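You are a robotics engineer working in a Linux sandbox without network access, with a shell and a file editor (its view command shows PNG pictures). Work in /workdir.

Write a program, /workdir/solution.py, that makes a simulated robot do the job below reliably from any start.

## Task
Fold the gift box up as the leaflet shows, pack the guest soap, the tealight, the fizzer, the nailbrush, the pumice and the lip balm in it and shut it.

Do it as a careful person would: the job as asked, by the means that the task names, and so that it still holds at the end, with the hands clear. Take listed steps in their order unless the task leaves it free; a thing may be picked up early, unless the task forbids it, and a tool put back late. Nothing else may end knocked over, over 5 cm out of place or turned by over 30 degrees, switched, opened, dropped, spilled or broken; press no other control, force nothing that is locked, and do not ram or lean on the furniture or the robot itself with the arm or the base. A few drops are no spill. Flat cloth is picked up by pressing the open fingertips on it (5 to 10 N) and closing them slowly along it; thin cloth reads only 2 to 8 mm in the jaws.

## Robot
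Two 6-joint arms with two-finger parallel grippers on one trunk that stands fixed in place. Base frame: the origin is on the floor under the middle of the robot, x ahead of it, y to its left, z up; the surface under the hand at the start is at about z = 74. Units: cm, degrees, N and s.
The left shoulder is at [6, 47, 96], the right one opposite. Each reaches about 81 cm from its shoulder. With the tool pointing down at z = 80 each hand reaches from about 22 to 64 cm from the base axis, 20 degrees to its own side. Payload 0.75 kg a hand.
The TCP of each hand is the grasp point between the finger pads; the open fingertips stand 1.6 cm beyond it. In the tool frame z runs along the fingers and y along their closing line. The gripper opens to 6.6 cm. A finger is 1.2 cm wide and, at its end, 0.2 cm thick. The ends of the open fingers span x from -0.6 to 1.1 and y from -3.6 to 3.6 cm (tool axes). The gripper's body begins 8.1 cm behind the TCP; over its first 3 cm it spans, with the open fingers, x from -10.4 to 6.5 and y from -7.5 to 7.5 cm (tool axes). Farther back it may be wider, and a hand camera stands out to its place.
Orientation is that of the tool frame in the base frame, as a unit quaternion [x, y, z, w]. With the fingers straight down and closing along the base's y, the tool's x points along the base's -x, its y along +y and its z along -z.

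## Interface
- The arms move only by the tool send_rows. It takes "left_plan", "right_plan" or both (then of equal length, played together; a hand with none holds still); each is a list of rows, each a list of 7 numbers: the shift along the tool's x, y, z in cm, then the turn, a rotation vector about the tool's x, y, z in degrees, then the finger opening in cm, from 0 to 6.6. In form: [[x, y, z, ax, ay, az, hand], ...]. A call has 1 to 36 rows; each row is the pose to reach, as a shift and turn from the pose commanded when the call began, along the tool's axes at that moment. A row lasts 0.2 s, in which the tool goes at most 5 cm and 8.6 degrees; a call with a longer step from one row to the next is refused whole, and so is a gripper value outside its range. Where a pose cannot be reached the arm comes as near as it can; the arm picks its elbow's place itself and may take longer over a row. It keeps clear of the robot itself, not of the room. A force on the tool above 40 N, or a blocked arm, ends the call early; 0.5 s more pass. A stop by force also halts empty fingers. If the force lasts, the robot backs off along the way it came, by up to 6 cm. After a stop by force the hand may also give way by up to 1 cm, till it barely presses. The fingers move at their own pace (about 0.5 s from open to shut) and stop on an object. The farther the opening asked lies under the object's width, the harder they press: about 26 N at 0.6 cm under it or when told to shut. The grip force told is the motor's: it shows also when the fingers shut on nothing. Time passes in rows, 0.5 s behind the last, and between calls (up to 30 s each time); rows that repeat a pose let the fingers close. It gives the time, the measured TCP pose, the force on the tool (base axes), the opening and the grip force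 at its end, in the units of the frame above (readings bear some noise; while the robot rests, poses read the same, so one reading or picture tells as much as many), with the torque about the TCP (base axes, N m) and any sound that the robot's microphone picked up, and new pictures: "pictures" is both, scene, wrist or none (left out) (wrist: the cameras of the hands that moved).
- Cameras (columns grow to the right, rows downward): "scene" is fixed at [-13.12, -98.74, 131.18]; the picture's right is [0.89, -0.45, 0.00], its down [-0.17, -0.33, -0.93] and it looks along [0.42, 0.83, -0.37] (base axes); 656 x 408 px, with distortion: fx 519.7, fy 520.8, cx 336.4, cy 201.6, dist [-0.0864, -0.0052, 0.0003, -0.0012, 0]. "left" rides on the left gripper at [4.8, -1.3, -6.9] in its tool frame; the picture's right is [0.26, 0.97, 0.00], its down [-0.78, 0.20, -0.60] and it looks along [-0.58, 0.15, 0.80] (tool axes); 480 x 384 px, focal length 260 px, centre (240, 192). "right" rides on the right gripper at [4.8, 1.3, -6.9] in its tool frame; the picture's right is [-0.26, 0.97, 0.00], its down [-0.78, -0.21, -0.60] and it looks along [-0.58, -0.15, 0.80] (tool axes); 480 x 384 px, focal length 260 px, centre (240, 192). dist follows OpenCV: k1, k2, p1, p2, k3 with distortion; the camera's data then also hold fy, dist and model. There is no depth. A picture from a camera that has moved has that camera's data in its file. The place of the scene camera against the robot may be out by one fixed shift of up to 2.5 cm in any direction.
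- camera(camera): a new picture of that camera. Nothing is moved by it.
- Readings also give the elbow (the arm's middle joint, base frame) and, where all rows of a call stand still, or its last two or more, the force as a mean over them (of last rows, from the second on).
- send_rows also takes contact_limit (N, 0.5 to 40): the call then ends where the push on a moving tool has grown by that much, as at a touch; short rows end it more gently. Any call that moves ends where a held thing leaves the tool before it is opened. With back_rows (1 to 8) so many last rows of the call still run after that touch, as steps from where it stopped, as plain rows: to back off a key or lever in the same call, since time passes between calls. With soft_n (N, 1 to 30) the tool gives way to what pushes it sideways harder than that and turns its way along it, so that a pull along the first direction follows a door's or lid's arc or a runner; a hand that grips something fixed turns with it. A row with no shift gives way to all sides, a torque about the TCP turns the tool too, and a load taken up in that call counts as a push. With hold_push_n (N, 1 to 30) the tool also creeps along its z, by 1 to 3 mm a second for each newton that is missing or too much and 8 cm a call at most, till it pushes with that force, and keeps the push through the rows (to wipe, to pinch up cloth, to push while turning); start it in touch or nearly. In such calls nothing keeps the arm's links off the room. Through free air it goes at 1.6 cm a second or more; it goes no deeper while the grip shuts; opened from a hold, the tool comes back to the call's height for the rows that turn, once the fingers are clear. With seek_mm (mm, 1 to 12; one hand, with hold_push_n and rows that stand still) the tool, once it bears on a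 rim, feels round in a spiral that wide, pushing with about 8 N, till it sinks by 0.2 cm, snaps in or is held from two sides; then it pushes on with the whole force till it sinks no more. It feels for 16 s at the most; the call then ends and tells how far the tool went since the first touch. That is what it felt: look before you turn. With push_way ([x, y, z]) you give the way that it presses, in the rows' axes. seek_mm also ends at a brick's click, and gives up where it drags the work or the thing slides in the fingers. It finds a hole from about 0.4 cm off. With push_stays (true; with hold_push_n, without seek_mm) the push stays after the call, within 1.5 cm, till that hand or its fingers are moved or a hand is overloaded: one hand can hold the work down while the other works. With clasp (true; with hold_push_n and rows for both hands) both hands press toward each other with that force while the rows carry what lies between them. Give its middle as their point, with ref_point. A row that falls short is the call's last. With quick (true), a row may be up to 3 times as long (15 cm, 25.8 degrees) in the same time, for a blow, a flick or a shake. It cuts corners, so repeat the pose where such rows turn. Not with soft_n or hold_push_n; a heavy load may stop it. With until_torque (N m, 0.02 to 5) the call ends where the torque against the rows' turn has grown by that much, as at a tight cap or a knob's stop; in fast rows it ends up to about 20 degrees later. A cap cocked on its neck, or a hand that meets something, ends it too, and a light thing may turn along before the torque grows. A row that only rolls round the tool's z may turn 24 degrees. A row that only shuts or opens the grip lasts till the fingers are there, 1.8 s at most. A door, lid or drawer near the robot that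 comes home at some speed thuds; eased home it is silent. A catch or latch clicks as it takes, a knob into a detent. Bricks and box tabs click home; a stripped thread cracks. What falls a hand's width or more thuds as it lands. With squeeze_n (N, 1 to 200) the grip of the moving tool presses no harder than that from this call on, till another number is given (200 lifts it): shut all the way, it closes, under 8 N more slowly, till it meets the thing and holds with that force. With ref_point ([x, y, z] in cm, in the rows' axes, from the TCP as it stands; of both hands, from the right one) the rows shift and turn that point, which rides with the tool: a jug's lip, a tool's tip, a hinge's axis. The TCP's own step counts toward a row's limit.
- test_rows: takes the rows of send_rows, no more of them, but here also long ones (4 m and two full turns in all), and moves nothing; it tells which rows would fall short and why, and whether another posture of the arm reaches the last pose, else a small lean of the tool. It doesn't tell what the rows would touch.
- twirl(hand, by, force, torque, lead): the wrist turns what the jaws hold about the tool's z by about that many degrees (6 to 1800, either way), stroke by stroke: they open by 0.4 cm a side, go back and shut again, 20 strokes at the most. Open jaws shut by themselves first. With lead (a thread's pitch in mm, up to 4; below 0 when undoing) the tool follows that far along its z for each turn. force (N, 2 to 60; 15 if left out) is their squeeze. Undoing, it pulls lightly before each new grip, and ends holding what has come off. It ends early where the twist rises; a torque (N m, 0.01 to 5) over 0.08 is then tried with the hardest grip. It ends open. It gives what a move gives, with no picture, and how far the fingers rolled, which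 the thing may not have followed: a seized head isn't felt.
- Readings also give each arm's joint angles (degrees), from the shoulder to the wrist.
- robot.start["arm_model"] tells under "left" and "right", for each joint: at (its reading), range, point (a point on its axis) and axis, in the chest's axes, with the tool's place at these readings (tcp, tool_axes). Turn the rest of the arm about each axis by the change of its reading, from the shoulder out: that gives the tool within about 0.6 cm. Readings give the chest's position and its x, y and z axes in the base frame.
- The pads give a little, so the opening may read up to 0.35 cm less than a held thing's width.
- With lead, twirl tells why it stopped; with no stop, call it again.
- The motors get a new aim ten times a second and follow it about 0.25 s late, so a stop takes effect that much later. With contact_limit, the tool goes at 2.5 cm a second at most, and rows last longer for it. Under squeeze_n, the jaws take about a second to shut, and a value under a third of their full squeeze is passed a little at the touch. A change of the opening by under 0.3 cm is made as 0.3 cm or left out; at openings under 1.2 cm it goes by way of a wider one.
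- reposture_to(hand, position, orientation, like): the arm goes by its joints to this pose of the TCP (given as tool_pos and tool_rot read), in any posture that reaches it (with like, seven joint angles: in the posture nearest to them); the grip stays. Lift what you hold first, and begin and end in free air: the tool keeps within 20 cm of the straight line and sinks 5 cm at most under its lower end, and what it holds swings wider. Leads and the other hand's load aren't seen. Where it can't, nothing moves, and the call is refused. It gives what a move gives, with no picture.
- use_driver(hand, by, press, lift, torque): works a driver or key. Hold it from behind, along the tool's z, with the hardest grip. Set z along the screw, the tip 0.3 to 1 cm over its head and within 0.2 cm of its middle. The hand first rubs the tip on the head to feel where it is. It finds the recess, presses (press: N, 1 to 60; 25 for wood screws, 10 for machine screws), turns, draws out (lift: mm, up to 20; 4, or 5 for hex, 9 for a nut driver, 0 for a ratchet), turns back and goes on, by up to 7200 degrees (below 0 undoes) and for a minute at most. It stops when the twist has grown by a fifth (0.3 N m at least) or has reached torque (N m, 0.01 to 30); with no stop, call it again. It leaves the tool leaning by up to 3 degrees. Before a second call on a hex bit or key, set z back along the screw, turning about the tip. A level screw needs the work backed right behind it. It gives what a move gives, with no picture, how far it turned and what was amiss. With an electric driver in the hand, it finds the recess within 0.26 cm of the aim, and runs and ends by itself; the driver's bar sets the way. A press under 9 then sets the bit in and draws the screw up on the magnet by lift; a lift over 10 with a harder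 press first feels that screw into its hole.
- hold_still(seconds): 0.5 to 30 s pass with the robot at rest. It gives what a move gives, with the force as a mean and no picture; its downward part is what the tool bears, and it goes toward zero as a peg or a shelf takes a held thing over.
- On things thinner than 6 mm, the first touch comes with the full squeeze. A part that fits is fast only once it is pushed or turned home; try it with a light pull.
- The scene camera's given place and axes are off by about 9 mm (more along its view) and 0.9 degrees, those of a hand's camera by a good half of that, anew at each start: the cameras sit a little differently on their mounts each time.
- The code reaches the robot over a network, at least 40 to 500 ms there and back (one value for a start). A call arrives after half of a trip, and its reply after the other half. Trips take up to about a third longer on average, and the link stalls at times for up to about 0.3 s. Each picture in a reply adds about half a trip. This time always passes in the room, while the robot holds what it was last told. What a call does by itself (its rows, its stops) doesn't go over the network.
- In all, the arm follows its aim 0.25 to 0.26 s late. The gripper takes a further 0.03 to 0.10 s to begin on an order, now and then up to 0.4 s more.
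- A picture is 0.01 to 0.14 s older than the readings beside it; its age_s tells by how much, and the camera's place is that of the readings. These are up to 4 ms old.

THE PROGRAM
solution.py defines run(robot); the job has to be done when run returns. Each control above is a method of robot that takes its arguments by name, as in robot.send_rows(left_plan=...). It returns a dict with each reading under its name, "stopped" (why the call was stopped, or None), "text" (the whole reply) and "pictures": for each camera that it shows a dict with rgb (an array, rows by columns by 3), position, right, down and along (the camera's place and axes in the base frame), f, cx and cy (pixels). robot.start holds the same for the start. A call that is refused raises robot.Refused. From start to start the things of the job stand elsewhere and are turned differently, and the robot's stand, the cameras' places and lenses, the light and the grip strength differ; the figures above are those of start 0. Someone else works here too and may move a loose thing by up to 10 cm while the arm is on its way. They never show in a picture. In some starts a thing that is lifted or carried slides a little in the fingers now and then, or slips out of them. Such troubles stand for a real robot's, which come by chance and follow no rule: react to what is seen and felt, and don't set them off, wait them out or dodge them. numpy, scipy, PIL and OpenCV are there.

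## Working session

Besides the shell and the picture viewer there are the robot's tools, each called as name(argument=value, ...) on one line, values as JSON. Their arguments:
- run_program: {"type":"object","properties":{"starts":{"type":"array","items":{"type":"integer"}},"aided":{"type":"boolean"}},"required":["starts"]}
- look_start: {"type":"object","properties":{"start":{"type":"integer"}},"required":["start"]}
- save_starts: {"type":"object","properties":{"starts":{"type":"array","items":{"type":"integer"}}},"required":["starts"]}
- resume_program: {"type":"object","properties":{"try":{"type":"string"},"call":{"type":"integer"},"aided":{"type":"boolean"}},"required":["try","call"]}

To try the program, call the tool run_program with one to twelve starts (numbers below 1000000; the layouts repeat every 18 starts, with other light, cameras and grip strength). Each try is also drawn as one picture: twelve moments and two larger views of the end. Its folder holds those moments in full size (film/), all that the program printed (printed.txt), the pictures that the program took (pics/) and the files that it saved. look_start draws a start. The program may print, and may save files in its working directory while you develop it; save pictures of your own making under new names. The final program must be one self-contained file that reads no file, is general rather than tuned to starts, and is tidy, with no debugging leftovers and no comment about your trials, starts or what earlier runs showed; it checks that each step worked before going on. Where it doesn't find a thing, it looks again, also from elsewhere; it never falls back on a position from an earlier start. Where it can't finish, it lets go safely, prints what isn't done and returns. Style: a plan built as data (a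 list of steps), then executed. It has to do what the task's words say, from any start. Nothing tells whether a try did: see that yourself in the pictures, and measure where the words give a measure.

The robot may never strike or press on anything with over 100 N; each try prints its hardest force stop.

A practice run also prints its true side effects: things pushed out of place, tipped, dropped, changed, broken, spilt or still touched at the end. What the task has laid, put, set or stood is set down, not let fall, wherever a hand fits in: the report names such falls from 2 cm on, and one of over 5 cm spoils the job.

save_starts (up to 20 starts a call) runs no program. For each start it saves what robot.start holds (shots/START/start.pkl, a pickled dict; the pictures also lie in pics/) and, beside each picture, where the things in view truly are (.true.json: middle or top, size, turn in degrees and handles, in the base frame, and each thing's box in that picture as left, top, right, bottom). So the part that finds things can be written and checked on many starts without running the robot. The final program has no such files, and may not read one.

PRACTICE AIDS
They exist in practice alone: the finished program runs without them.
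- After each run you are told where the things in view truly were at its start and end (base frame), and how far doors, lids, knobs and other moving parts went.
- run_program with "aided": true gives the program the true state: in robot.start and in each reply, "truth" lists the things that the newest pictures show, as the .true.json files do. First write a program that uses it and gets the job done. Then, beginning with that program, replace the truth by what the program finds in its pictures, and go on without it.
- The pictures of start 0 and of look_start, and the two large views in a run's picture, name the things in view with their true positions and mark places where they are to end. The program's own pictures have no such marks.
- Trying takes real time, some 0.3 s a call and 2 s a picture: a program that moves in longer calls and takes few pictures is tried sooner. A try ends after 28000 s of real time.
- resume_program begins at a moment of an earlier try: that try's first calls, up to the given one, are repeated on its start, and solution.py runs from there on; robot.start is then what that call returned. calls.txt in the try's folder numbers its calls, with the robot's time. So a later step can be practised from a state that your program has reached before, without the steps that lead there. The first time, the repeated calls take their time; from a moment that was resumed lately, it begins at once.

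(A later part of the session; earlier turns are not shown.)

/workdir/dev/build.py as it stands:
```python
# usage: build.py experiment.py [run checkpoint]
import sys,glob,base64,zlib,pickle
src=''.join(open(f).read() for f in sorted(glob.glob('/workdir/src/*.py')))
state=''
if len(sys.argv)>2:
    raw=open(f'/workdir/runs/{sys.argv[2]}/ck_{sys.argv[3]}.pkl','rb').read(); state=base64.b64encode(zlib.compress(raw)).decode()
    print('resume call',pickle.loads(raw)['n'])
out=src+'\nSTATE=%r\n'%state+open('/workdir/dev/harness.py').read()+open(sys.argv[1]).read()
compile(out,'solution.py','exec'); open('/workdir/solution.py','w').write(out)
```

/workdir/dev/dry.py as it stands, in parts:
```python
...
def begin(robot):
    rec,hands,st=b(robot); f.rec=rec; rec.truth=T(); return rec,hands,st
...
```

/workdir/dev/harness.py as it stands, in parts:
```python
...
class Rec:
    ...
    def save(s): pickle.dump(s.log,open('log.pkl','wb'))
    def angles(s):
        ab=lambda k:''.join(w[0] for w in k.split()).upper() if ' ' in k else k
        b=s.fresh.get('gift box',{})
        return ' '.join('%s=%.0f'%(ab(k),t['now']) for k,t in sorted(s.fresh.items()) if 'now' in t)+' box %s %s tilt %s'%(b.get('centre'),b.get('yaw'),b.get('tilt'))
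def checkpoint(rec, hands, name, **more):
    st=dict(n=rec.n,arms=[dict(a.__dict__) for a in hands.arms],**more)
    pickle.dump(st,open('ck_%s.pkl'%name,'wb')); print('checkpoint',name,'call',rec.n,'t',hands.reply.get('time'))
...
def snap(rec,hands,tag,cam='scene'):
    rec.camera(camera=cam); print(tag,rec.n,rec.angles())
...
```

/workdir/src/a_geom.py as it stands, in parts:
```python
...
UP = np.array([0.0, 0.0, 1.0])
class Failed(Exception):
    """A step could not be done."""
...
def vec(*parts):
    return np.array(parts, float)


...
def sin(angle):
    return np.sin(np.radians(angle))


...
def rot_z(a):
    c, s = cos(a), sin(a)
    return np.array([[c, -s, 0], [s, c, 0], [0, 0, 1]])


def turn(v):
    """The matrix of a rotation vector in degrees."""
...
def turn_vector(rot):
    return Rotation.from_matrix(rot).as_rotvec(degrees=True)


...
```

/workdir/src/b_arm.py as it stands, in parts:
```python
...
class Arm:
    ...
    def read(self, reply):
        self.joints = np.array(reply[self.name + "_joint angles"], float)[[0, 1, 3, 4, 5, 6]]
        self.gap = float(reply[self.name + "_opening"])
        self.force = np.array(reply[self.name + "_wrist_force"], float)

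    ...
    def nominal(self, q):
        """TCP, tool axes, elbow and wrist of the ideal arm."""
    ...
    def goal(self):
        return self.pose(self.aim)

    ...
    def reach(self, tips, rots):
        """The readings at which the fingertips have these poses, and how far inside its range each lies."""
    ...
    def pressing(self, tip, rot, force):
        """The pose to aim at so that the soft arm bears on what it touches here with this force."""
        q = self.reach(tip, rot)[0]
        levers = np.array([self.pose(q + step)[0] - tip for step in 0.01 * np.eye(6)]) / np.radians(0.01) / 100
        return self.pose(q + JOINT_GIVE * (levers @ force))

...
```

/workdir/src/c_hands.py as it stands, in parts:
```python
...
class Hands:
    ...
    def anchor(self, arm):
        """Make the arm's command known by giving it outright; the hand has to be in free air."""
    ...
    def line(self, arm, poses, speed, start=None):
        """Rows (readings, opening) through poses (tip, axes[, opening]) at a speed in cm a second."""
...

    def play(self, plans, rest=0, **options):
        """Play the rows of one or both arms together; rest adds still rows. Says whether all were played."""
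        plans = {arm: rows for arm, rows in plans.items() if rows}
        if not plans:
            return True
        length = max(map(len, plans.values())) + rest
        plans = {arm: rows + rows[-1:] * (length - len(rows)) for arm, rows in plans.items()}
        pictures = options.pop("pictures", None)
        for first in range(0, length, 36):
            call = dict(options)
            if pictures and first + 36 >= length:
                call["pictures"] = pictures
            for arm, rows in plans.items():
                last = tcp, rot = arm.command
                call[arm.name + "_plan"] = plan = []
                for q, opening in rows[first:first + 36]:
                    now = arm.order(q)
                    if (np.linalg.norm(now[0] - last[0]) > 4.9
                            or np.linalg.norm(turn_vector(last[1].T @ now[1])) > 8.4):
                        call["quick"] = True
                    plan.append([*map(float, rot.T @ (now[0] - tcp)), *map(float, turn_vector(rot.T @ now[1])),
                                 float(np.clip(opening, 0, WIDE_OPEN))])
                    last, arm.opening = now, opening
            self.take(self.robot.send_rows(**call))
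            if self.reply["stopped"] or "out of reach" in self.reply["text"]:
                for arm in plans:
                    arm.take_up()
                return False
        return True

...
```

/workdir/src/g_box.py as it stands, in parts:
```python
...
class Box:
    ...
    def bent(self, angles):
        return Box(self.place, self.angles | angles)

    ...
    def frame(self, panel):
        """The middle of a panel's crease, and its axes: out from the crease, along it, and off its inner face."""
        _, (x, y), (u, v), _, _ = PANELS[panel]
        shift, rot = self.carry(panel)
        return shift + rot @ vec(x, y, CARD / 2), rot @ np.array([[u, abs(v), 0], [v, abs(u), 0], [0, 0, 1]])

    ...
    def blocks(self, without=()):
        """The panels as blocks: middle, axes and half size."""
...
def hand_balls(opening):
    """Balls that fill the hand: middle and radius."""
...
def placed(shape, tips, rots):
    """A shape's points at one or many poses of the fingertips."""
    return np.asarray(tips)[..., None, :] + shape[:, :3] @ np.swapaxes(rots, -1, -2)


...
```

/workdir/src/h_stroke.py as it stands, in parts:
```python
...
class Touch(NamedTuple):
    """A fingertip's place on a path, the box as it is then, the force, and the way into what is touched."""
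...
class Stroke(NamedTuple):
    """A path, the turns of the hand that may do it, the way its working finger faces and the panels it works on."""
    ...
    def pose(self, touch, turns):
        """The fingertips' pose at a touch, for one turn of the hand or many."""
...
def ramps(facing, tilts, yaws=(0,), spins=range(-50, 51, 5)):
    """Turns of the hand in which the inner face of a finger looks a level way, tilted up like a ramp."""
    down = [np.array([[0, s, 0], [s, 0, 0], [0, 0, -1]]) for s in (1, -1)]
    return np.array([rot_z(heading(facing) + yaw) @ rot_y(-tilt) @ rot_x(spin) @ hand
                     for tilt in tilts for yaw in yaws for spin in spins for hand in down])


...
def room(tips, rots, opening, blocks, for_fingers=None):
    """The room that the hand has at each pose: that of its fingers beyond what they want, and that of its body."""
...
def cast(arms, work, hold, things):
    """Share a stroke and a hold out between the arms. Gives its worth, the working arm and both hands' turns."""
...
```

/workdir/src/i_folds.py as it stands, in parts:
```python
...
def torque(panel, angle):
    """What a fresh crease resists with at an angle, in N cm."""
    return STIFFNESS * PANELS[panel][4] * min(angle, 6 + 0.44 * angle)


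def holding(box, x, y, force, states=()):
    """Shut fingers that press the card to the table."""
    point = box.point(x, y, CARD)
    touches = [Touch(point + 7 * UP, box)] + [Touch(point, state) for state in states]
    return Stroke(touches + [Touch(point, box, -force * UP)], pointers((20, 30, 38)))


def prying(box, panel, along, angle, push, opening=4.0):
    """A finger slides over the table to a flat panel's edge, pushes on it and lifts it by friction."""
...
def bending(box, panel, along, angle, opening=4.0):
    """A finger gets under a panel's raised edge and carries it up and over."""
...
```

```bash
cd /workdir; cat > src/j_work.py <<'EOF'


# ---------------------------------------------------------------- moving among the things on the table

HOME = vec(25, -5, 90, 0, 80, 0)


class Bench:
    """Both hands at the box: what is known of the table, and the moves that all steps are made of."""

    def __init__(self, hands, box):
        self.hands = hands
        self.box = box
        self.things = []
        self.holder = None
        self.depth = dict.fromkeys(hands.arms, 0.0)

    def clearance(self, arm, course, opening):
        """The least room that a hand has on a course of joint readings."""
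        tips, rots = map(np.array, zip(*(arm.pose(q) for q in course)))
        fine, rough = room(tips, rots, opening, self.box.blocks() + self.things)
        other = self.hands.other(arm)
        mine, theirs = hand_balls(opening), hand_balls(other.opening)
        gaps = cdist(placed(mine, tips, rots).reshape(-1, 3), placed(theirs, *other.pose())) - theirs[:, 3]
        return np.min([fine, rough, (gaps.min(1).reshape(len(tips), -1) - mine[:, 3]).min(1)], 0)

    def route(self, arm, q, opening):
        """Rows that take an arm through free air to these readings."""
        def leg(begin, end):
            for lift in (0, 4, 8, 14, 22, 32):
                times = np.linspace(0, 1, 17)[:, None]
                course = begin + (end - begin) * times - lift * np.sin(np.pi * times) * (0, 1, 0, 0, 0, 0)
                free = self.clearance(arm, course, max(opening, arm.opening))
                if np.all(free >= np.minimum(1.5, np.minimum(free[0] + 6 * times[:, 0], free[-1] + 6 - 6 * times[:, 0]))
                          - 0.01):
                    return self.hands.follow(arm, course, opening)

        def raised(joints):
            return joints - (8, 12, 0, 0, 0, 0)

        def parked(joints):
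            return np.append(HOME[:5], joints[5])

        for stops in ([], [raised(arm.aim), raised(q)], [raised(arm.aim), parked(arm.aim), parked(q), raised(q)]):
            stops = [arm.aim] + stops + [q]
            legs = [leg(a, b) for a, b in zip(stops, stops[1:])]
            if all(legs):
                return sum(legs, [])
        raise Failed("the %s hand finds no free way" % arm.name)

    def travel(self, arm, tip, rot, opening):
        self.hands.anchor(arm)
        if not self.hands.play({arm: self.route(arm, arm.reach(tip, rot)[0], opening)}):
            raise Failed("the %s hand was stopped on its way" % arm.name)

    def park(self, arm):
        self.travel(arm, *arm.pose(np.append(HOME[:5], arm.aim[5])), arm.opening)

    def rows(self, arm, stroke, turn_of_hand, touches, speed):
        poses = []
        for touch in touches:
            tip, rot = stroke.pose(touch, turn_of_hand)
            poses.append((*arm.pressing(tip + self.depth[arm] * UP, rot, touch.force), touch.opening))
        return self.hands.line(arm, poses, speed)

    def run(self, arm, stroke, turn_of_hand, touches, speed=5.0, rest=1, **options):
        return self.hands.play({arm: self.rows(arm, stroke, turn_of_hand, touches, speed)}, rest, **options)

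    def miss(self, arm, stroke, turn_of_hand, touch):
        """How far the fingertip is from where a touch wants it."""
        tip, rot = arm.pose()
        return tip - self.depth[arm] * UP - stroke.pose(touch, touch.pitch.T @ rot)[0]

    def enter(self, arm, stroke, turn_of_hand):
        first = stroke.touches[0]
        self.travel(arm, *stroke.pose(first, turn_of_hand), first.opening)

    def let_go(self):
        """The holding hand leaves the box."""
        if self.holder:
            arm, hold, turn_of_hand = self.holder
            self.run(arm, hold, turn_of_hand, [hold.touches[-2], hold.touches[0]], 10, 0)
            self.holder = None

    def prepare(self, work, hold):
        """Choose the arms, put the hold on and bring the working hand to its start. Gives that arm and its turn."""
        worth, arm, turn_of_hand, held = cast(self.hands.arms, work, hold, self.things)
        if arm is None:
            raise Failed("no way was found for the hands")
        print('cast %.2f %s' % (worth, arm.name))
        other = self.hands.other(arm)
        self.let_go()
        self.park(arm)
        self.enter(other, hold, held)
        self.run(other, hold, held, hold.touches[-2:], 6)
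        self.holder = other, hold, held
        self.enter(arm, work, turn_of_hand)
        return arm, turn_of_hand
EOF
python3 - <<'EOF'
import re
s=open('/workdir/src/c_hands.py').read()
s=s.replace('''    def play(self, plans, rest=0, **options):''','''    def follow(self, arm, course, opening):
        """Rows along a course of joint readings, as few as the pace allows."""
        poses = [arm.nominal(q)[:2] for q in course]
        pace = max(max(np.linalg.norm(b[0] - a[0]) / 4.5, np.linalg.norm(turn_vector(a[1].T @ b[1])) / 13)
                   for a, b in zip(poses, poses[1:]))
        count = int(np.ceil(max((len(course) - 1) * pace, np.abs(course[-1] - course[0]).max() / 14, 1)))
        times, known = np.arange(1, count + 1) / count, np.linspace(0, 1, len(course))
        return [(np.array([np.interp(t, known, joint) for joint in np.transpose(course)]), opening) for t in times]

    def play(self, plans, rest=0, **options):''')
open('/workdir/src/c_hands.py','w').write(s)
h=open('/workdir/dev/harness.py').read()
h+='''
def bench_of(rec,hands,st):
    b=Bench(hands,Box(st['place'],st.get('angles')))
    b.things=st.get('things') or [(np.array(c,float),rot_z(y),np.array(s)/2) for c,s,y in (((44,30.3,74.9),(5.2,3.5,1.8),-146),((43.7,20.1,74.8),(3.8,3.8,1.6),145),((55.6,30.8,74.9),(4,4,1.8),0),((61.4,-27,74.9),(5.4,2.8,1.9),167),((54,-47.4,74.9),(5,3.2,1.8),-47),((44,-40.2,74.9),(4,4,1.8),29))]
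    if st.get('depth'): b.depth=dict(zip(hands.arms,st['depth']))
    if st.get('holder'):
        i,t,rest,held=st['holder']; b.holder=hands.arms[i],Stroke([Touch(p,b.box,f) for p,f in t],*rest),held
    return b
def keep(rec,b,name,**more):
    h=b.holder and (b.hands.arms.index(b.holder[0]),[(t.point,t.force) for t in b.holder[1].touches],tuple(b.holder[1][1:]),b.holder[2])
    checkpoint(rec,b.hands,name,place=b.box.place,angles=b.box.angles,things=b.things,depth=list(b.depth.values()),holder=h,**more)
def tell(rec,b,arm,work,T,touch,tag=''):
    m=b.miss(arm,work,T,touch)@rot_z(b.box.place[2])
    print(tag,rec.n,'miss',m.round(2),'F',(arm.force@rot_z(b.box.place[2])).round(0),'|',' '.join(x for x in rec.angles().split() if not x.endswith(('=0','=-0'))))
'''
open('/workdir/dev/harness.py','w').write(h)
EOF
cat > exp/e11.py <<'EOF'
def run(robot):
    rec,hands,st=begin(robot); b=bench_of(rec,hands,st)
    try:
        p='right side'
        w=prying(b.box,p,0,45,15); w2=bending(b.box.bent({p:20}),p,0,155)
        arm,T=b.prepare(w,holding(b.box,0,0,20,[w2.touches[-1].box]))
        o,hold,held=b.holder; tell(rec,b,o,hold,held,hold.touches[-1],'hold')
        t=w.touches
        b.run(arm,w,T,t[1:3]); tell(rec,b,arm,w,T,t[2],'land')
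        keep(rec,b,'land')
        b.run(arm,w,T,t[3:5],pictures='scene'); tell(rec,b,arm,w,T,t[4],'push')
        for k in range(6,10):
            b.run(arm,w,T,t[k-(k==6):k+1],pictures='scene'); tell(rec,b,arm,w,T,t[k],'lift %.0f'%t[k].box.angles[p])
        e=t[-1]; out=-w.facing
        b.run(arm,w,T,[e._replace(force=NONE),e._replace(force=NONE,point=e.point+2.5*out),t[0]],pictures='scene'); tell(rec,b,arm,w,T,t[0],'free')
        keep(rec,b,'pried')
    finally: rec.save()
EOF
python3 dev/build.py exp/e11.py 005_start2 survey && python3 dev/dry.py
```

```text
resume call 9
dry ok, 25 s
left min [ 25.  -5.  81. -26.  31.  -3.] max [ 69.  45. 100.  49.  80. 152.] step [3. 4. 2. 6. 2. 9.]
right min [13. -7. 86. 33. 29.  1.] max [ 40.  48. 133.  64.  38. 134.] step [2. 3. 3. 2. 1. 9.]
```

resume_program(try="005_start2", call=9, aided=true)

```text
start 2: the program ran to its end; ended at 60 s after 11 calls; force stops 0; side effects: gift box is still touched; picture: runs/022_start2/film.png
truly, at the start (base frame, cm): gift box middle [44.0, -4.9, 74.1], turned 172.0 degrees; guest soap middle [44.0, 30.3, 74.9], turned -146.0 degrees; gift box inside top [44.0, -5.1, 74.3], turned 172.0 degrees; tealight middle [43.7, 20.1, 74.8], turned 145.0 degrees; fizzer middle [55.6, 30.8, 74.9], turned -121.0 degrees; nailbrush middle [61.4, -27.0, 74.9], turned 167.0 degrees; pumice middle [54.0, -47.4, 74.9], turned -47.0 degrees; lip balm middle [44.0, -40.2, 74.9], turned 29.0 degrees; gift box right front ear middle [34.0, 6.6, 74.1], turned to -0.0 degrees (shut 90.0, open 0.0); gift box inner wall middle [46.1, 10.0, 74.1], turned to 0.0 degrees (shut 90.0, open 0.0); gift box wall top middle [45.8, 7.4, 74.1], turned to -0.0 degrees (shut 90.0,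 open 0.0); gift box front wall middle [45.4, 4.8, 74.1], turned to -0.0 degrees (shut 90.0, open 0.0); gift box right back ear middle [31.3, -12.9, 74.1], turned to 0.0 degrees (shut 90.0, open 0.0); gift box right side middle [32.6, -3.3, 74.1], turned to 0.0 degrees (shut 90.0, open 0.0); gift box right lid wing middle [30.9, -22.6, 74.1], turned to 0.0 degrees (shut 90.0, open 0.0); gift box back wall middle [42.7, -14.6, 74.1], turned to -0.0 degrees (shut 90.0, open 0.0)
truly, at the end (base frame, cm): gift box middle [44.5, -4.9, 74.1], turned 172.0 degrees; guest soap middle [44.0, 30.3, 74.9], turned -146.0 degrees; gift box inside top [44.5, -5.0, 74.3], turned 172.0 degrees; tealight middle [43.7, 20.1, 74.8], turned 145.0 degrees; nailbrush middle [61.4, -27.0, 74.9], turned 167.0 degrees; pumice middle [54.0, -47.4, 74.9], turned -47.0 degrees; lip balm middle [44.0, -40.2, 74.9], turned 29.0 degrees; gift box right side middle [33.1, -3.2, 74.2], turned to 0.0 degrees (shut 90.0, open 0.0); gift box back wall middle [43.1, -14.5, 74.1], turned to 0.0 degrees (shut 90.0, open 0.0); gift box front wall middle [45.9, 4.8, 74.2], turned to 0.0 degrees (shut 90.0, open 0.0); gift box left side middle [55.9, -6.5, 74.2], turned to 0.0 degrees (shut 90.0, open 0.0); gift box right back ear middle [31.7, -12.8, 74.2], turned to 0.2 degrees (shut 90.0, open 0.0); gift box right front ear middle [34.6, 6.7, 74.2], turned to 0.2 degrees (shut 90.0, open 0.0); gift box wall top middle [46.3, 7.5, 74.2], turned to -0.0 degrees (shut 90.0, open 0.0); gift box left back ear middle [54.5, -16.1, 74.2], turned to 0.0 degrees (shut 90.0, open 0.0); gift box left front ear middle [57.3, 3.4, 74.2], turned to 0.0 degrees (shut 90.0, open 0.0)
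truly, parts that move: gift box right front ear turns from 90 (shut) to 0 (open) degrees: -0 at the start, -0 to 0.2 on the way, 0.2 at the end; gift box inner wall turns from 90 (shut) to 0 (open) degrees: 0 at the start, 0 to 0 on the way, -0 at the end; gift box wall top turns from 90 (shut) to 0 (open) degrees: -0 at the start, -0 to -0 on the way, -0 at the end; gift box front wall turns from 90 (shut) to 0 (open) degrees: -0 at the start, -0 to -0 on the way, 0 at the end; gift box right back ear turns from 90 (shut) to 0 (open) degrees: 0 at the start, 0 to 0.2 on the way, 0.2 at the end; gift box right side turns from 90 (shut) to 0 (open) degrees: 0 at the start, 0 to 0 on the way, 0 at the end; gift box right lid wing turns from 90 (shut) to 0 (open) degrees: 0 at the start, 0 to 0 on the way, 0 at the end; gift box back wall turns from 90 (shut) to 0 (open) degrees: -0 at the start, -0 to -0 on the way, 0 at the end
cast 0.70 left
hold 13 miss [0.09 0.03 0.01] F [ 4.  6. 30.] | box [44.0, -4.9, 74.1] 172.0 tilt 0
land 14 miss [0.12 0.1  0.2 ] F [ 0. -0. 11.] | box [44.0, -4.9, 74.1] 172.0 tilt 0
checkpoint land call 14 t 47.6
push 15 miss [-5.43 -3.39  0.87] F [ 4. -8. -0.] | box [44.5, -4.9, 74.1] 172.0 tilt 0
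lift 11 16 miss [-5.37 -3.34  0.58] F [-0.  1. -5.] | box [44.5, -4.9, 74.1] 172.0 tilt 0
lift 22 17 miss [-5.   -3.5   0.11] F [ 1. -1. -6.] | box [44.5, -4.9, 74.1] 172.0 tilt 0
lift 34 18 miss [-4.8  -3.45 -0.15] F [ 2. -2. -6.] | box [44.5, -4.9, 74.1] 172.0 tilt 0
lift 45 19 miss [-4.62 -3.7  -0.57] F [ 1. -2. -6.] | box [44.5, -4.9, 74.1] 172.0 tilt 0
free 20 miss [ 0.04 -0.15 -0.13] F [ 1. -1. -6.] | box [44.5, -4.9, 74.1] 172.0 tilt 0
checkpoint pried call 20 t 60.1
```

```bash
cd /workdir; cat > exp/e12.py <<'EOF'
def run(robot):
    rec,hands,st=begin(robot); b=bench_of(rec,hands,st)
    try:
        p='right side'
        w=prying(b.box,p,0,45,15); arm=hands.other(b.holder[0]); R=arm.goal[1]
        T=w.turns[np.argmax(np.einsum('kij,ij->k',w.turns,R))]
        print((rot_z(b.box.place[2]).T@T).round(2)); t=w.touches; out=-w.facing
        snap(rec,hands,'start')
        for f in (0,2,4,6,9,12,15):
            e=t[3]._replace(force=-3*UP-f*out)
            b.run(arm,w,T,[e],pictures='both' if f in(0,6) else 'scene'); tell(rec,b,arm,w,T,e,'push %d'%f); print('    dq',(arm.joints-arm.aim).round(1),arm.drag.round(1))
    finally: rec.save()
EOF
python3 dev/build.py exp/e12.py 022_start2 land && python3 dev/dry.py
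```

```text
resume call 14
dry ok, 8 s
left min [ 62.  45.  83. -26.  31.   2.] max [ 68.  45.  84. -25.  32.   2.] step [1. 0. 0. 0. 0. 0.]
```

resume_program(try="022_start2", call=14, aided=true)

```text
start 2: the program ran to its end; ended at 60 s after 8 calls; force stops 0; side effects: gift box is still touched; picture: runs/023_start2/film.png
truly, at the start (base frame, cm): gift box middle [44.0, -4.9, 74.1], turned 172.0 degrees; guest soap middle [44.0, 30.3, 74.9], turned -146.0 degrees; gift box inside top [44.0, -5.1, 74.3], turned 172.0 degrees; tealight middle [43.7, 20.1, 74.8], turned 145.0 degrees; fizzer middle [55.6, 30.8, 74.9], turned -121.0 degrees; nailbrush middle [61.4, -27.0, 74.9], turned 167.0 degrees; pumice middle [54.0, -47.4, 74.9], turned -47.0 degrees; lip balm middle [44.0, -40.2, 74.9], turned 29.0 degrees; gift box right front ear middle [34.0, 6.6, 74.1], turned to -0.0 degrees (shut 90.0, open 0.0); gift box inner wall middle [46.1, 10.0, 74.1], turned to 0.0 degrees (shut 90.0, open 0.0); gift box wall top middle [45.8, 7.4, 74.1], turned to -0.0 degrees (shut 90.0, open 0.0); gift box front wall middle [45.4, 4.8, 74.1], turned to -0.0 degrees (shut 90.0, open 0.0); gift box right back ear middle [31.3, -12.9, 74.1], turned to 0.0 degrees (shut 90.0, open 0.0); gift box right side middle [32.6, -3.3, 74.1], turned to 0.0 degrees (shut 90.0, open 0.0); gift box right lid wing middle [30.9, -22.6, 74.1], turned to 0.0 degrees (shut 90.0, open 0.0); gift box back wall middle [42.7, -14.6, 74.1], turned to -0.0 degrees (shut 90.0, open 0.0)
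truly, at the end (base frame, cm): gift box middle [44.7, -4.9, 74.1], turned 171.0 degrees; gift box inside top [44.7, -5.1, 74.3], turned 171.0 degrees; tealight middle [43.7, 20.1, 74.8], turned 145.0 degrees; nailbrush middle [61.4, -27.0, 74.9], turned 167.0 degrees; pumice middle [54.0, -47.4, 74.9], turned -47.0 degrees; lip balm middle [44.0, -40.2, 74.9], turned 29.0 degrees; gift box right side middle [33.3, -3.2, 74.1], turned to -0.0 degrees (shut 90.0, open 0.0); gift box right front ear middle [34.8, 6.7, 74.2], turned to 0.2 degrees (shut 90.0, open 0.0); gift box back wall middle [43.2, -14.6, 74.2], turned to 0.0 degrees (shut 90.0, open 0.0); gift box front wall middle [46.1, 4.8, 74.2], turned to 0.1 degrees (shut 90.0, open 0.0); gift box left side middle [56.1, -6.6, 74.2], turned to 0.0 degrees (shut 90.0, open 0.0); gift box wall top middle [46.5, 7.4, 74.2], turned to -0.0 degrees (shut 90.0, open 0.0); gift box right back ear middle [31.9, -12.8, 74.2], turned to 0.1 degrees (shut 90.0, open 0.0); gift box inner wall middle [46.9, 10.1, 74.2], turned to -0.0 degrees (shut 90.0, open 0.0); gift box left back ear middle [54.6, -16.2, 74.2], turned to 0.0 degrees (shut 90.0, open 0.0); gift box left front ear middle [57.5, 3.3, 74.2], turned to 0.0 degrees (shut 90.0, open 0.0)
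truly, parts that move: gift box right front ear turns from 90 (shut) to 0 (open) degrees: -0 at the start, -0 to 0.2 on the way, 0.2 at the end; gift box inner wall turns from 90 (shut) to 0 (open) degrees: 0 at the start, 0 to 0 on the way, -0 at the end; gift box wall top turns from 90 (shut) to 0 (open) degrees: -0 at the start, -0 to -0 on the way, -0 at the end; gift box front wall turns from 90 (shut) to 0 (open) degrees: -0 at the start, -0 to 0.1 on the way, 0.1 at the end; gift box right back ear turns from 90 (shut) to 0 (open) degrees: 0 at the start, 0 to 0.1 on the way, 0.1 at the end; gift box right side turns from 90 (shut) to 0 (open) degrees: 0 at the start, 0 to 0 on the way, -0 at the end; gift box right lid wing turns from 90 (shut) to 0 (open) degrees: 0 at the start, 0 to 0 on the way, 0 at the end; gift box back wall turns from 90 (shut) to 0 (open) degrees: -0 at the start, -0 to -0 on the way, 0 at the end
[[ 0.11 -0.92 -0.38]
 [-0.96 -0.2   0.18]
 [-0.24  0.34 -0.91]]
start 15 BW=0 FW=0 LBE=0 LS=0 RBE=0 RFE=0 RS=0 WT=-0 box [44.1, -4.8, 74.1] 172.0 tilt 0
push 0 16 miss [0.99 0.22 0.19] F [ 14. -18.  16.] | box [44.1, -4.8, 74.1] 172.0 tilt 0
    dq [ 1.  -0.8  0.   0.6  1.  -0.5] [-1.  1. -1.  1.  1. -1.]
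push 2 17 miss [0.68 0.37 0.27] F [ 12. -12.  10.] | box [44.1, -4.8, 74.1] 172.0 tilt 0
    dq [ 1.6 -0.6 -0.4  0.6  0.9 -0.7] [-1.   0.8 -1.  -0.5  0.6 -1. ]
push 4 18 miss [0.48 0.37 0.3 ] F [10. -8.  9.] | box [44.1, -4.8, 74.1] 172.0 tilt 0
    dq [ 2.2 -0.5 -0.3  0.7  0.6 -0.7] [-1.   0.5 -1.  -1.   0.2 -1. ]
push 6 19 miss [-0.14  0.09  0.28] F [ 9. -3.  6.] | box [44.1, -4.8, 74.1] 172.0 tilt 0
    dq [ 2.3 -0.4 -0.4  0.7  0.4 -0.7] [-1.   0.3 -1.  -1.  -0.2 -1. ]
push 9 20 miss [-0.32  0.09  0.31] F [12. -0.  3.] | box [44.3, -4.8, 74.1] 172.0 tilt 0
    dq [ 3.2 -0.3 -0.3  0.8  0.2 -0.7] [-1.  -0.  -1.  -1.  -0.8 -1. ]
push 12 21 miss [-0.6   0.04  0.43] F [10.  3.  2.] | box [44.5, -4.8, 74.1] 172.0 tilt 0
    dq [ 4.1 -0.3 -0.2  1.  -0.  -0.6] [-1.  -0.4 -1.  -1.  -1.  -1. ]
push 15 22 miss [-5.56 -3.39  0.81] F [ 3. -7.  0.] | box [44.7, -4.9, 74.1] 171.0 tilt 0
    dq [-0.6 -0.5 -0.3 -0.   0.1 -0.7] [-1.  -0.7 -1.  -1.  -1.  -1. ]
```

```bash
cd /workdir; python3 - <<'EOF'
s=open('/workdir/src/j_work.py').read()
a=s.index('    def rows(self'); b=s.index('    def miss(self')
s=s[:a]+'''    def aim(self, arm, stroke, turn_of_hand, touch):
        tip, rot = stroke.pose(touch, turn_of_hand)
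        return *arm.pressing(tip + self.depth[arm] * UP, rot, touch.force), touch.opening

    def run(self, arm, stroke, turn_of_hand, touches, speed=5.0, rest=1, **options):
        """Play touches of a stroke, while the holding hand leans against their level push."""
        plans = {arm: []}
        for touch in touches:
            rows = self.hands.line(arm, [self.aim(arm, stroke, turn_of_hand, touch)], speed, (plans[arm] or [None])[-1])
            plans[arm] += rows
            if self.holder and self.holder[0] is not arm:
                other, hold, held = self.holder
                press = hold.touches[-1]
                press = press._replace(force=press.force - touch.force * (0.75, 0.75, 0))
                begin = plans.setdefault(other, [])[-1][0] if plans.get(other) else other.aim
                end = other.reach(*self.aim(other, hold, held, press)[:2])[0]
                plans[other] = plans.get(other, []) + [(begin + (end - begin) * (k + 1) / len(rows), other.opening)
                                                       for k in range(len(rows))]
        return self.hands.play(plans, rest, **options)

'''+s[b:]
open('/workdir/src/j_work.py','w').write(s)
EOF
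cat > exp/e13.py <<'EOF'
def run(robot):
    rec,hands,st=begin(robot); b=bench_of(rec,hands,st)
    try:
        p='right side'; arm=hands.other(b.holder[0]); b.box.place+=(0.1,0.1,0)
        w=prying(b.box,p,0,45,15); out=-w.facing; t=w.touches
        R=arm.goal[1]; T=w.turns[np.argmax(np.einsum('kij,ij->k',w.turns,R))]
        b.run(arm,w,T,[t[1],t[1]._replace(point=t[1].point+2*UP)])
        c=ramps(-out,(6,)); T=c[np.argmax(np.einsum('kij,ij->k',c,R))]; print((rot_z(b.box.place[2]).T@T).round(2))
        b.depth[arm]=0.2
        def A(a,N,down=0):
            s=b.box.bent({p:a}); ax=s.frame(p)[1]
            return t[3]._replace(point=s.on(p,4.74,0,-0.15),force=ax[:,2]*torque(p,a)/4.74-N*ax[:,0]-down*UP)
        for N,angles in ((9,(10,18)),(12,(12,20,28)),(15,(15,25,35,45))):
            b.run(arm,w,T,[t[1]._replace(point=t[1].point+1.5*UP),t[1],t[2],A(0,N,3+0.3*N)],pictures='scene'); tell(rec,b,arm,w,T,A(0,N),'push %d'%N)
            for a in angles:
                b.run(arm,w,T,[A(a,N)],pictures='scene'); tell(rec,b,arm,w,T,A(a,N),' lift %d'%a)
            e=A(a,0)
            b.run(arm,w,T,[e._replace(force=NONE),e._replace(force=NONE,point=e.point+2.5*out)],pictures='scene'); print(' free',rec.angles())
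        keep(rec,b,'pried')
    finally: rec.save()
EOF
python3 dev/build.py exp/e13.py 022_start2 land && python3 dev/dry.py
```

```text
resume call 14
dry ok, 29 s
left min [ 56.  42.  67. -26.  31. -34.] max [69. 50. 85.  2. 52.  4.] step [ 1.  2.  4.  8.  5. 10.]
right min [39. 48. 87. 39. 31.  1.] max [44. 48. 88. 39. 31.  1.] step [1. 0. 0. 0. 0. 0.]
```

resume_program(try="022_start2", call=14, aided=true)

```text
start 2: the program ran to its end; ended at 84 s after 16 calls; force stops 0; side effects: gift box is still touched; picture: runs/024_start2/film.png
truly, at the start (base frame, cm): gift box middle [44.0, -4.9, 74.1], turned 172.0 degrees; guest soap middle [44.0, 30.3, 74.9], turned -146.0 degrees; gift box inside top [44.0, -5.1, 74.3], turned 172.0 degrees; tealight middle [43.7, 20.1, 74.8], turned 145.0 degrees; fizzer middle [55.6, 30.8, 74.9], turned -121.0 degrees; nailbrush middle [61.4, -27.0, 74.9], turned 167.0 degrees; pumice middle [54.0, -47.4, 74.9], turned -47.0 degrees; lip balm middle [44.0, -40.2, 74.9], turned 29.0 degrees; gift box right front ear middle [34.0, 6.6, 74.1], turned to -0.0 degrees (shut 90.0, open 0.0); gift box inner wall middle [46.1, 10.0, 74.1], turned to 0.0 degrees (shut 90.0, open 0.0); gift box wall top middle [45.8, 7.4, 74.1], turned to -0.0 degrees (shut 90.0, open 0.0); gift box front wall middle [45.4, 4.8, 74.1], turned to -0.0 degrees (shut 90.0, open 0.0); gift box right back ear middle [31.3, -12.9, 74.1], turned to 0.0 degrees (shut 90.0, open 0.0); gift box right side middle [32.6, -3.3, 74.1], turned to 0.0 degrees (shut 90.0, open 0.0); gift box right lid wing middle [30.9, -22.6, 74.1], turned to 0.0 degrees (shut 90.0, open 0.0); gift box back wall middle [42.7, -14.6, 74.1], turned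 to -0.0 degrees (shut 90.0, open 0.0)
truly, at the end (base frame, cm): gift box middle [44.5, -4.6, 74.1], turned 171.0 degrees; guest soap middle [44.0, 30.3, 74.9], turned -146.0 degrees; gift box inside top [44.5, -4.8, 74.3], turned 171.0 degrees; tealight middle [43.7, 20.1, 74.8], turned 145.0 degrees; nailbrush middle [61.4, -27.0, 74.9], turned 167.0 degrees; pumice middle [54.0, -47.4, 74.9], turned -47.0 degrees; lip balm middle [44.0, -40.2, 74.9], turned 29.0 degrees; gift box right side middle [33.2, -2.8, 74.2], turned to 1.7 degrees (shut 90.0, open 0.0); gift box back wall middle [43.0, -14.3, 74.1], turned to 0.0 degrees (shut 90.0, open 0.0); gift box right back ear middle [31.7, -12.4, 74.2], turned to 0.0 degrees (shut 90.0, open 0.0); gift box front wall middle [46.1, 5.1, 74.2], turned to 0.0 degrees (shut 90.0, open 0.0); gift box left side middle [55.9, -6.4, 74.2], turned to 0.0 degrees (shut 90.0, open 0.0); gift box right front ear middle [34.7, 7.1, 74.2], turned to 0.0 degrees (shut 90.0, open 0.0); gift box wall top middle [46.5, 7.7, 74.2], turned to -0.0 degrees (shut 90.0, open 0.0); gift box left back ear middle [54.4, -16.0, 74.2], turned to 0.0 degrees (shut 90.0, open 0.0); gift box left front ear middle [57.5, 3.5, 74.2], turned to 0.0 degrees (shut 90.0, open 0.0)
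truly, parts that move: gift box right front ear turns from 90 (shut) to 0 (open) degrees: -0 at the start, -0 to -0 on the way, 0 at the end; gift box inner wall turns from 90 (shut) to 0 (open) degrees: 0 at the start, 0 to 0 on the way, -0 at the end; gift box wall top turns from 90 (shut) to 0 (open) degrees: -0 at the start, -0 to -0 on the way, -0 at the end; gift box front wall turns from 90 (shut) to 0 (open) degrees: -0 at the start, -0 to 0.1 on the way, 0 at the end; gift box right back ear turns from 90 (shut) to 0 (open) degrees: 0 at the start, 0 to 0 on the way, 0 at the end; gift box right side turns from 90 (shut) to 0 (open) degrees: 0 at the start, 0 to 15.9 on the way, 1.7 at the end; gift box right lid wing turns from 90 (shut) to 0 (open) degrees: 0 at the start, 0 to 0 on the way, 0 at the end; gift box back wall turns from 90 (shut) to 0 (open) degrees: -0 at the start, -0 to -0 on the way, 0 at the end
[[-0.02 -0.99 -0.1 ]
 [-0.98 -0.    0.17]
 [-0.17  0.1  -0.98]]
push 9 16 miss [-0.11 -0.36  0.01] F [ 19. -11.  11.] | box [44.1, -4.8, 74.1] 172.0 tilt 0
 lift 10 17 miss [-0.11 -0.39 -0.4 ] F [ 3.  9. -8.] | RS=5 box [44.1, -4.8, 74.1] 172.0 tilt 0
 lift 18 18 miss [-0.06 -0.42 -0.49] F [ 7.  6. -9.] | RS=11 box [44.1, -4.8, 74.1] 172.0 tilt 0
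 free BW=0 FW=0 LBE=0 LFE=0 LS=0 RBE=0 RFE=0 RS=-0 WT=0 box [44.2, -4.8, 74.1] 172.0 tilt 0
push 12 20 miss [-0.24 -0.47  0.07] F [ 21. -12.  12.] | box [44.2, -4.7, 74.1] 172.0 tilt 0
 lift 12 21 miss [-0.33 -0.71 -0.43] F [ 9.  6. -7.] | RS=7 box [44.4, -4.6, 74.1] 172.0 tilt 0
 lift 20 22 miss [-0.29 -0.71 -0.6 ] F [ 6. 11. -8.] | RS=12 box [44.4, -4.6, 74.1] 172.0 tilt 0
 lift 28 23 miss [-0.05 -0.79 -0.91] F [ 13.   3. -10.] | RS=16 box [44.4, -4.6, 74.1] 171.0 tilt 0
 free BW=0 FW=0 LBE=0 LFE=0 LS=0 RBE=0 RFE=0 RS=1 WT=-0 box [44.4, -4.6, 74.1] 171.0 tilt 0
push 15 25 miss [-0.48 -0.63  0.07] F [20. -7. 12.] | RS=1 box [44.4, -4.6, 74.1] 171.0 tilt 0
 lift 15 26 miss [-0.42 -0.89 -0.68] F [10.  5. -9.] | RS=7 box [44.4, -4.6, 74.1] 171.0 tilt 0
 lift 25 27 miss [-0.23 -0.94 -0.83] F [15.  2. -7.] | RS=14 box [44.4, -4.6, 74.1] 171.0 tilt 0
 lift 35 28 miss [ 0.2  -0.94 -1.47] F [ 18.  -2. -10.] | RS=16 box [44.4, -4.5, 74.1] 171.0 tilt 0
 lift 45 29 miss [ 0.49 -1.26 -1.68] F [ 27. -15.  -5.] | RS=2 box [44.5, -4.5, 74.1] 171.0 tilt 0
 free BW=0 FW=0 LBE=0 LFE=0 LS=0 RBE=0 RFE=0 RS=2 WT=-0 box [44.5, -4.6, 74.1] 171.0 tilt 0
checkpoint pried call 30 t 83.6
```

```bash
cd /workdir; ls runs/024_start2/pics | tr '\n' ' '; cat > dev/crop.py <<'EOF'
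# crop.py cols scale x0 y0 x1 y1 files -> v/a.png
import sys,os
from PIL import Image,ImageDraw
c,sc=int(sys.argv[1]),float(sys.argv[2]); b=tuple(map(int,sys.argv[3:7])); fs=sys.argv[7:]
w,h=int((b[2]-b[0])*sc),int((b[3]-b[1])*sc)
W=Image.new('RGB',(w*min(c,len(fs)),h*((len(fs)+c-1)//c)))
for k,f in enumerate(fs):
    i=Image.open(f).convert('RGB').crop(b).resize((w,h),Image.LANCZOS); ImageDraw.Draw(i).text((2,2),os.path.basename(f),fill=(255,0,255)); W.paste(i,(w*(k%c),h*(k//c)))
W.save('/workdir/v/a.png')
EOF
f=($(ls runs/024_start2/pics/*scene.png)); python3 dev/crop.py 2 2 160 80 440 300 ${f[-6]} ${f[-2]}
```

```text
025_scene.json 025_scene.png 026_scene.json 026_scene.png 027_scene.json 027_scene.png 028_scene.json 028_scene.png 029_scene.json 029_scene.png 030_scene.json 030_scene.png 031_scene.json 031_scene.png 032_scene.json 032_scene.png 033_scene.json 033_scene.png 034_scene.json 034_scene.png 035_scene.json 035_scene.png 036_scene.json 036_scene.png 037_scene.json 037_scene.png 038_scene.json 038_scene.png 039_scene.json 039_scene.png 
```

View /workdir/v/a.png

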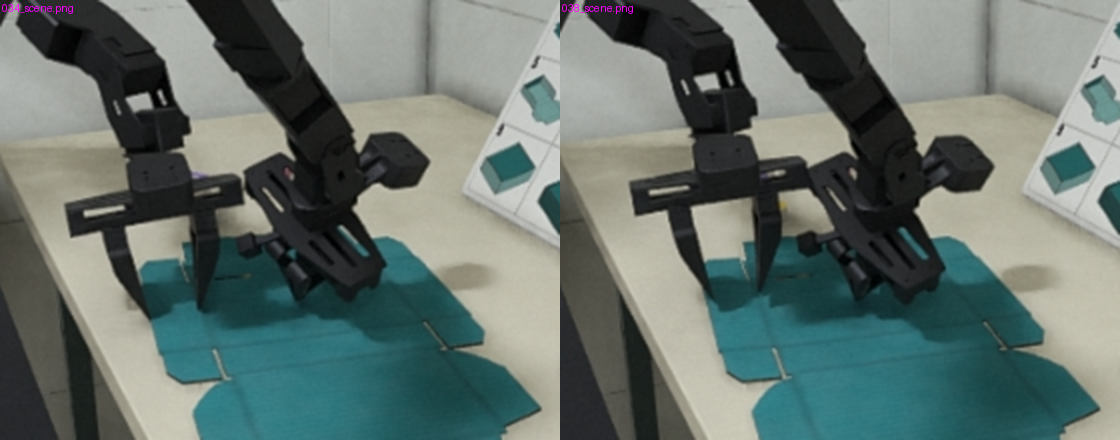

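```bash
cd /workdir; cat > exp/e13.py <<'EOF'
def run(robot):
    rec,hands,st=begin(robot); b=bench_of(rec,hands,st)
    try:
        p='right side'
        w=prying(b.box,p,0,45,15); out=-w.facing; t=w.touches; w=w._replace(turns=ramps(-out,(7,)))
        arm,T=b.prepare(w,holding(b.box,0,0,20)); print((rot_z(b.box.place[2]).T@T).round(2))
        b.run(arm,w,T,t[1:3]); tell(rec,b,arm,w,T,t[2],'land')
        b.depth[arm]=0.2; b.box.place+=(0.1,0.1,0)
        keep(rec,b,'land',T=T)
        def A(a,N,down=0):
            s=b.box.bent({p:a}); ax=s.frame(p)[1]
            return t[3]._replace(point=s.on(p,4.74,0,-0.15),force=ax[:,2]*torque(p,a)/4.74-N*ax[:,0]-down*UP)
        for N,angles in ((9,(10,18)),(12,(12,20,28)),(15,(15,25,35,45))):
            b.run(arm,w,T,[t[1]._replace(point=t[1].point+1.0*UP),t[1],t[2],A(0,N,3+0.3*N)],pictures='scene'); tell(rec,b,arm,w,T,A(0,N),'push %d'%N)
            for a in angles:
                b.run(arm,w,T,[A(a,N)],pictures='scene'); tell(rec,b,arm,w,T,A(a,N),' lift %d'%a)
            e=A(a,0)
            b.run(arm,w,T,[e._replace(force=NONE),e._replace(force=NONE,point=e.point+2.5*out)],pictures='scene'); print(' free',rec.angles())
        keep(rec,b,'pried',T=T)
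    finally: rec.save()
EOF
python3 dev/build.py exp/e13.py 005_start2 survey && python3 dev/dry.py
```

```text
resume call 9
dry ok, 41 s
left min [ 25.  -5.  79.   0.  31. -45.] max [ 63.  46. 100.  49.  80. 152.] step [ 2.  4.  2.  6.  2. 11.]
right min [14. -6. 86. 33. 29. 20.] max [ 44.  48. 133.  64.  37. 134.] step [2. 4. 4. 3. 1. 9.]
```

resume_program(try="005_start2", call=9, aided=true)

```text
start 2: the program ran to its end; ended at 81 s after 20 calls; force stops 0; side effects: gift box is still touched; picture: runs/025_start2/film.png
truly, at the start (base frame, cm): gift box middle [44.0, -4.9, 74.1], turned 172.0 degrees; guest soap middle [44.0, 30.3, 74.9], turned -146.0 degrees; gift box inside top [44.0, -5.1, 74.3], turned 172.0 degrees; tealight middle [43.7, 20.1, 74.8], turned 145.0 degrees; fizzer middle [55.6, 30.8, 74.9], turned -121.0 degrees; nailbrush middle [61.4, -27.0, 74.9], turned 167.0 degrees; pumice middle [54.0, -47.4, 74.9], turned -47.0 degrees; lip balm middle [44.0, -40.2, 74.9], turned 29.0 degrees; gift box right front ear middle [34.0, 6.6, 74.1], turned to -0.0 degrees (shut 90.0, open 0.0); gift box inner wall middle [46.1, 10.0, 74.1], turned to 0.0 degrees (shut 90.0, open 0.0); gift box wall top middle [45.8, 7.4, 74.1], turned to -0.0 degrees (shut 90.0, open 0.0); gift box front wall middle [45.4, 4.8, 74.1], turned to -0.0 degrees (shut 90.0, open 0.0); gift box right back ear middle [31.3, -12.9, 74.1], turned to 0.0 degrees (shut 90.0, open 0.0); gift box right side middle [32.6, -3.3, 74.1], turned to 0.0 degrees (shut 90.0, open 0.0); gift box right lid wing middle [30.9, -22.6, 74.1], turned to 0.0 degrees (shut 90.0, open 0.0); gift box back wall middle [42.7, -14.6, 74.1], turned to -0.0 degrees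 (shut 90.0, open 0.0)
truly, at the end (base frame, cm): gift box middle [45.0, -3.6, 74.1], turned 171.0 degrees; guest soap middle [44.0, 30.3, 74.9], turned -146.0 degrees; gift box inside top [45.0, -3.8, 74.3], turned 171.0 degrees; tealight middle [43.7, 20.1, 74.8], turned 145.0 degrees; nailbrush middle [61.4, -27.0, 74.9], turned 167.0 degrees; pumice middle [54.0, -47.4, 74.9], turned -47.0 degrees; lip balm middle [44.0, -40.2, 74.9], turned 29.0 degrees; gift box right side middle [33.7, -1.8, 74.2], turned to 0.0 degrees (shut 90.0, open 0.0); gift box back wall middle [43.5, -13.2, 74.2], turned to 0.0 degrees (shut 90.0, open 0.0); gift box right back ear middle [32.2, -11.4, 74.2], turned to 0.1 degrees (shut 90.0, open 0.0); gift box front wall middle [46.6, 6.1, 74.2], turned to 0.0 degrees (shut 90.0, open 0.0); gift box left side middle [56.4, -5.4, 74.2], turned to 0.0 degrees (shut 90.0, open 0.0); gift box right front ear middle [35.2, 8.1, 74.2], turned to 0.0 degrees (shut 90.0, open 0.0); gift box wall top middle [47.0, 8.7, 74.2], turned to -0.0 degrees (shut 90.0, open 0.0); gift box left back ear middle [54.9, -15.0, 74.2], turned to 0.1 degrees (shut 90.0, open 0.0); gift box left front ear middle [58.0, 4.5, 74.2], turned to 0.0 degrees (shut 90.0, open 0.0)
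truly, parts that move: gift box right front ear turns from 90 (shut) to 0 (open) degrees: -0 at the start, -0 to -0 on the way, 0 at the end; gift box inner wall turns from 90 (shut) to 0 (open) degrees: 0 at the start, 0 to 0 on the way, 0 at the end; gift box wall top turns from 90 (shut) to 0 (open) degrees: -0 at the start, -0 to -0 on the way, -0 at the end; gift box front wall turns from 90 (shut) to 0 (open) degrees: -0 at the start, -0 to -0 on the way, 0 at the end; gift box right back ear turns from 90 (shut) to 0 (open) degrees: 0 at the start, 0 to 0.1 on the way, 0.1 at the end; gift box right side turns from 90 (shut) to 0 (open) degrees: 0 at the start, 0 to 9.6 on the way, 0 at the end; gift box right lid wing turns from 90 (shut) to 0 (open) degrees: 0 at the start, 0 to 0 on the way, 0 at the end; gift box back wall turns from 90 (shut) to 0 (open) degrees: -0 at the start, -0 to -0 on the way, 0 at the end
cast 0.69 left
[[-0.04 -0.99 -0.11]
 [-0.94 -0.    0.34]
 [-0.34  0.12 -0.93]]
land 14 miss [ 0.31 -0.03  0.27] F [ 5. -8. 14.] | box [44.0, -4.9, 74.1] 172.0 tilt 0
checkpoint land call 14 t 46.8
push 9 15 miss [-0.87 -0.55  0.08] F [15. -8.  8.] | box [45.1, -3.8, 74.1] 171.0 tilt 0
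 lift 10 16 miss [-0.9  -0.65 -0.13] F [ 3.  6. -8.] | RS=7 box [45.1, -3.8, 74.1] 171.0 tilt 0
 lift 18 17 miss [-3.71 -2.37  0.49] F [ 1. -1. -6.] | box [45.1, -3.8, 74.1] 171.0 tilt 0
 free BW=0 FW=0 LBE=0 LS=0 RBE=0 RFE=0 RS=0 WT=-0 box [45.1, -3.8, 74.1] 171.0 tilt 0
push 12 19 miss [-0.96 -0.69  0.12] F [18. -8. 11.] | box [45.1, -3.7, 74.1] 171.0 tilt 0
 lift 12 20 miss [-0.91 -0.72 -0.26] F [ 9.  2. -8.] | RS=8 box [45.1, -3.7, 74.1] 171.0 tilt 0
 lift 20 21 miss [-3.88 -2.48  0.36] F [-1. -1. -5.] | box [45.1, -3.7, 74.1] 171.0 tilt 0
 lift 28 22 miss [-4.49 -2.98  0.25] F [ 1. -1. -5.] | box [45.1, -3.7, 74.1] 171.0 tilt 0
 free BW=0 FW=0 LBE=0 LS=0 RBE=0 RFE=0 RS=0 WT=-0 box [45.1, -3.7, 74.1] 171.0 tilt 0
push 15 24 miss [-0.97 -0.82  0.06] F [ 21. -10.  13.] | box [45.1, -3.7, 74.1] 171.0 tilt 0
 lift 15 25 miss [-0.89 -0.92 -0.41] F [11.  3. -8.] | RS=10 box [45.1, -3.7, 74.1] 171.0 tilt 0
 lift 25 26 miss [-5.61 -3.92  0.22] F [-2. -2. -5.] | box [45.1, -3.6, 74.1] 171.0 tilt 0
 lift 35 27 miss [-5.14 -3.76 -0.12] F [ 2. -1. -6.] | box [45.1, -3.6, 74.1] 171.0 tilt 0
 lift 45 28 miss [-4.81 -3.65 -0.18] F [ 5. -4. -3.] | box [45.1, -3.6, 74.1] 171.0 tilt 0
 free BW=0 FW=0 LBE=0 LS=0 RBE=0 RFE=0 RS=0 WT=-0 box [45.0, -3.6, 74.1] 171.0 tilt 0
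checkpoint pried call 29 t 80.2
```

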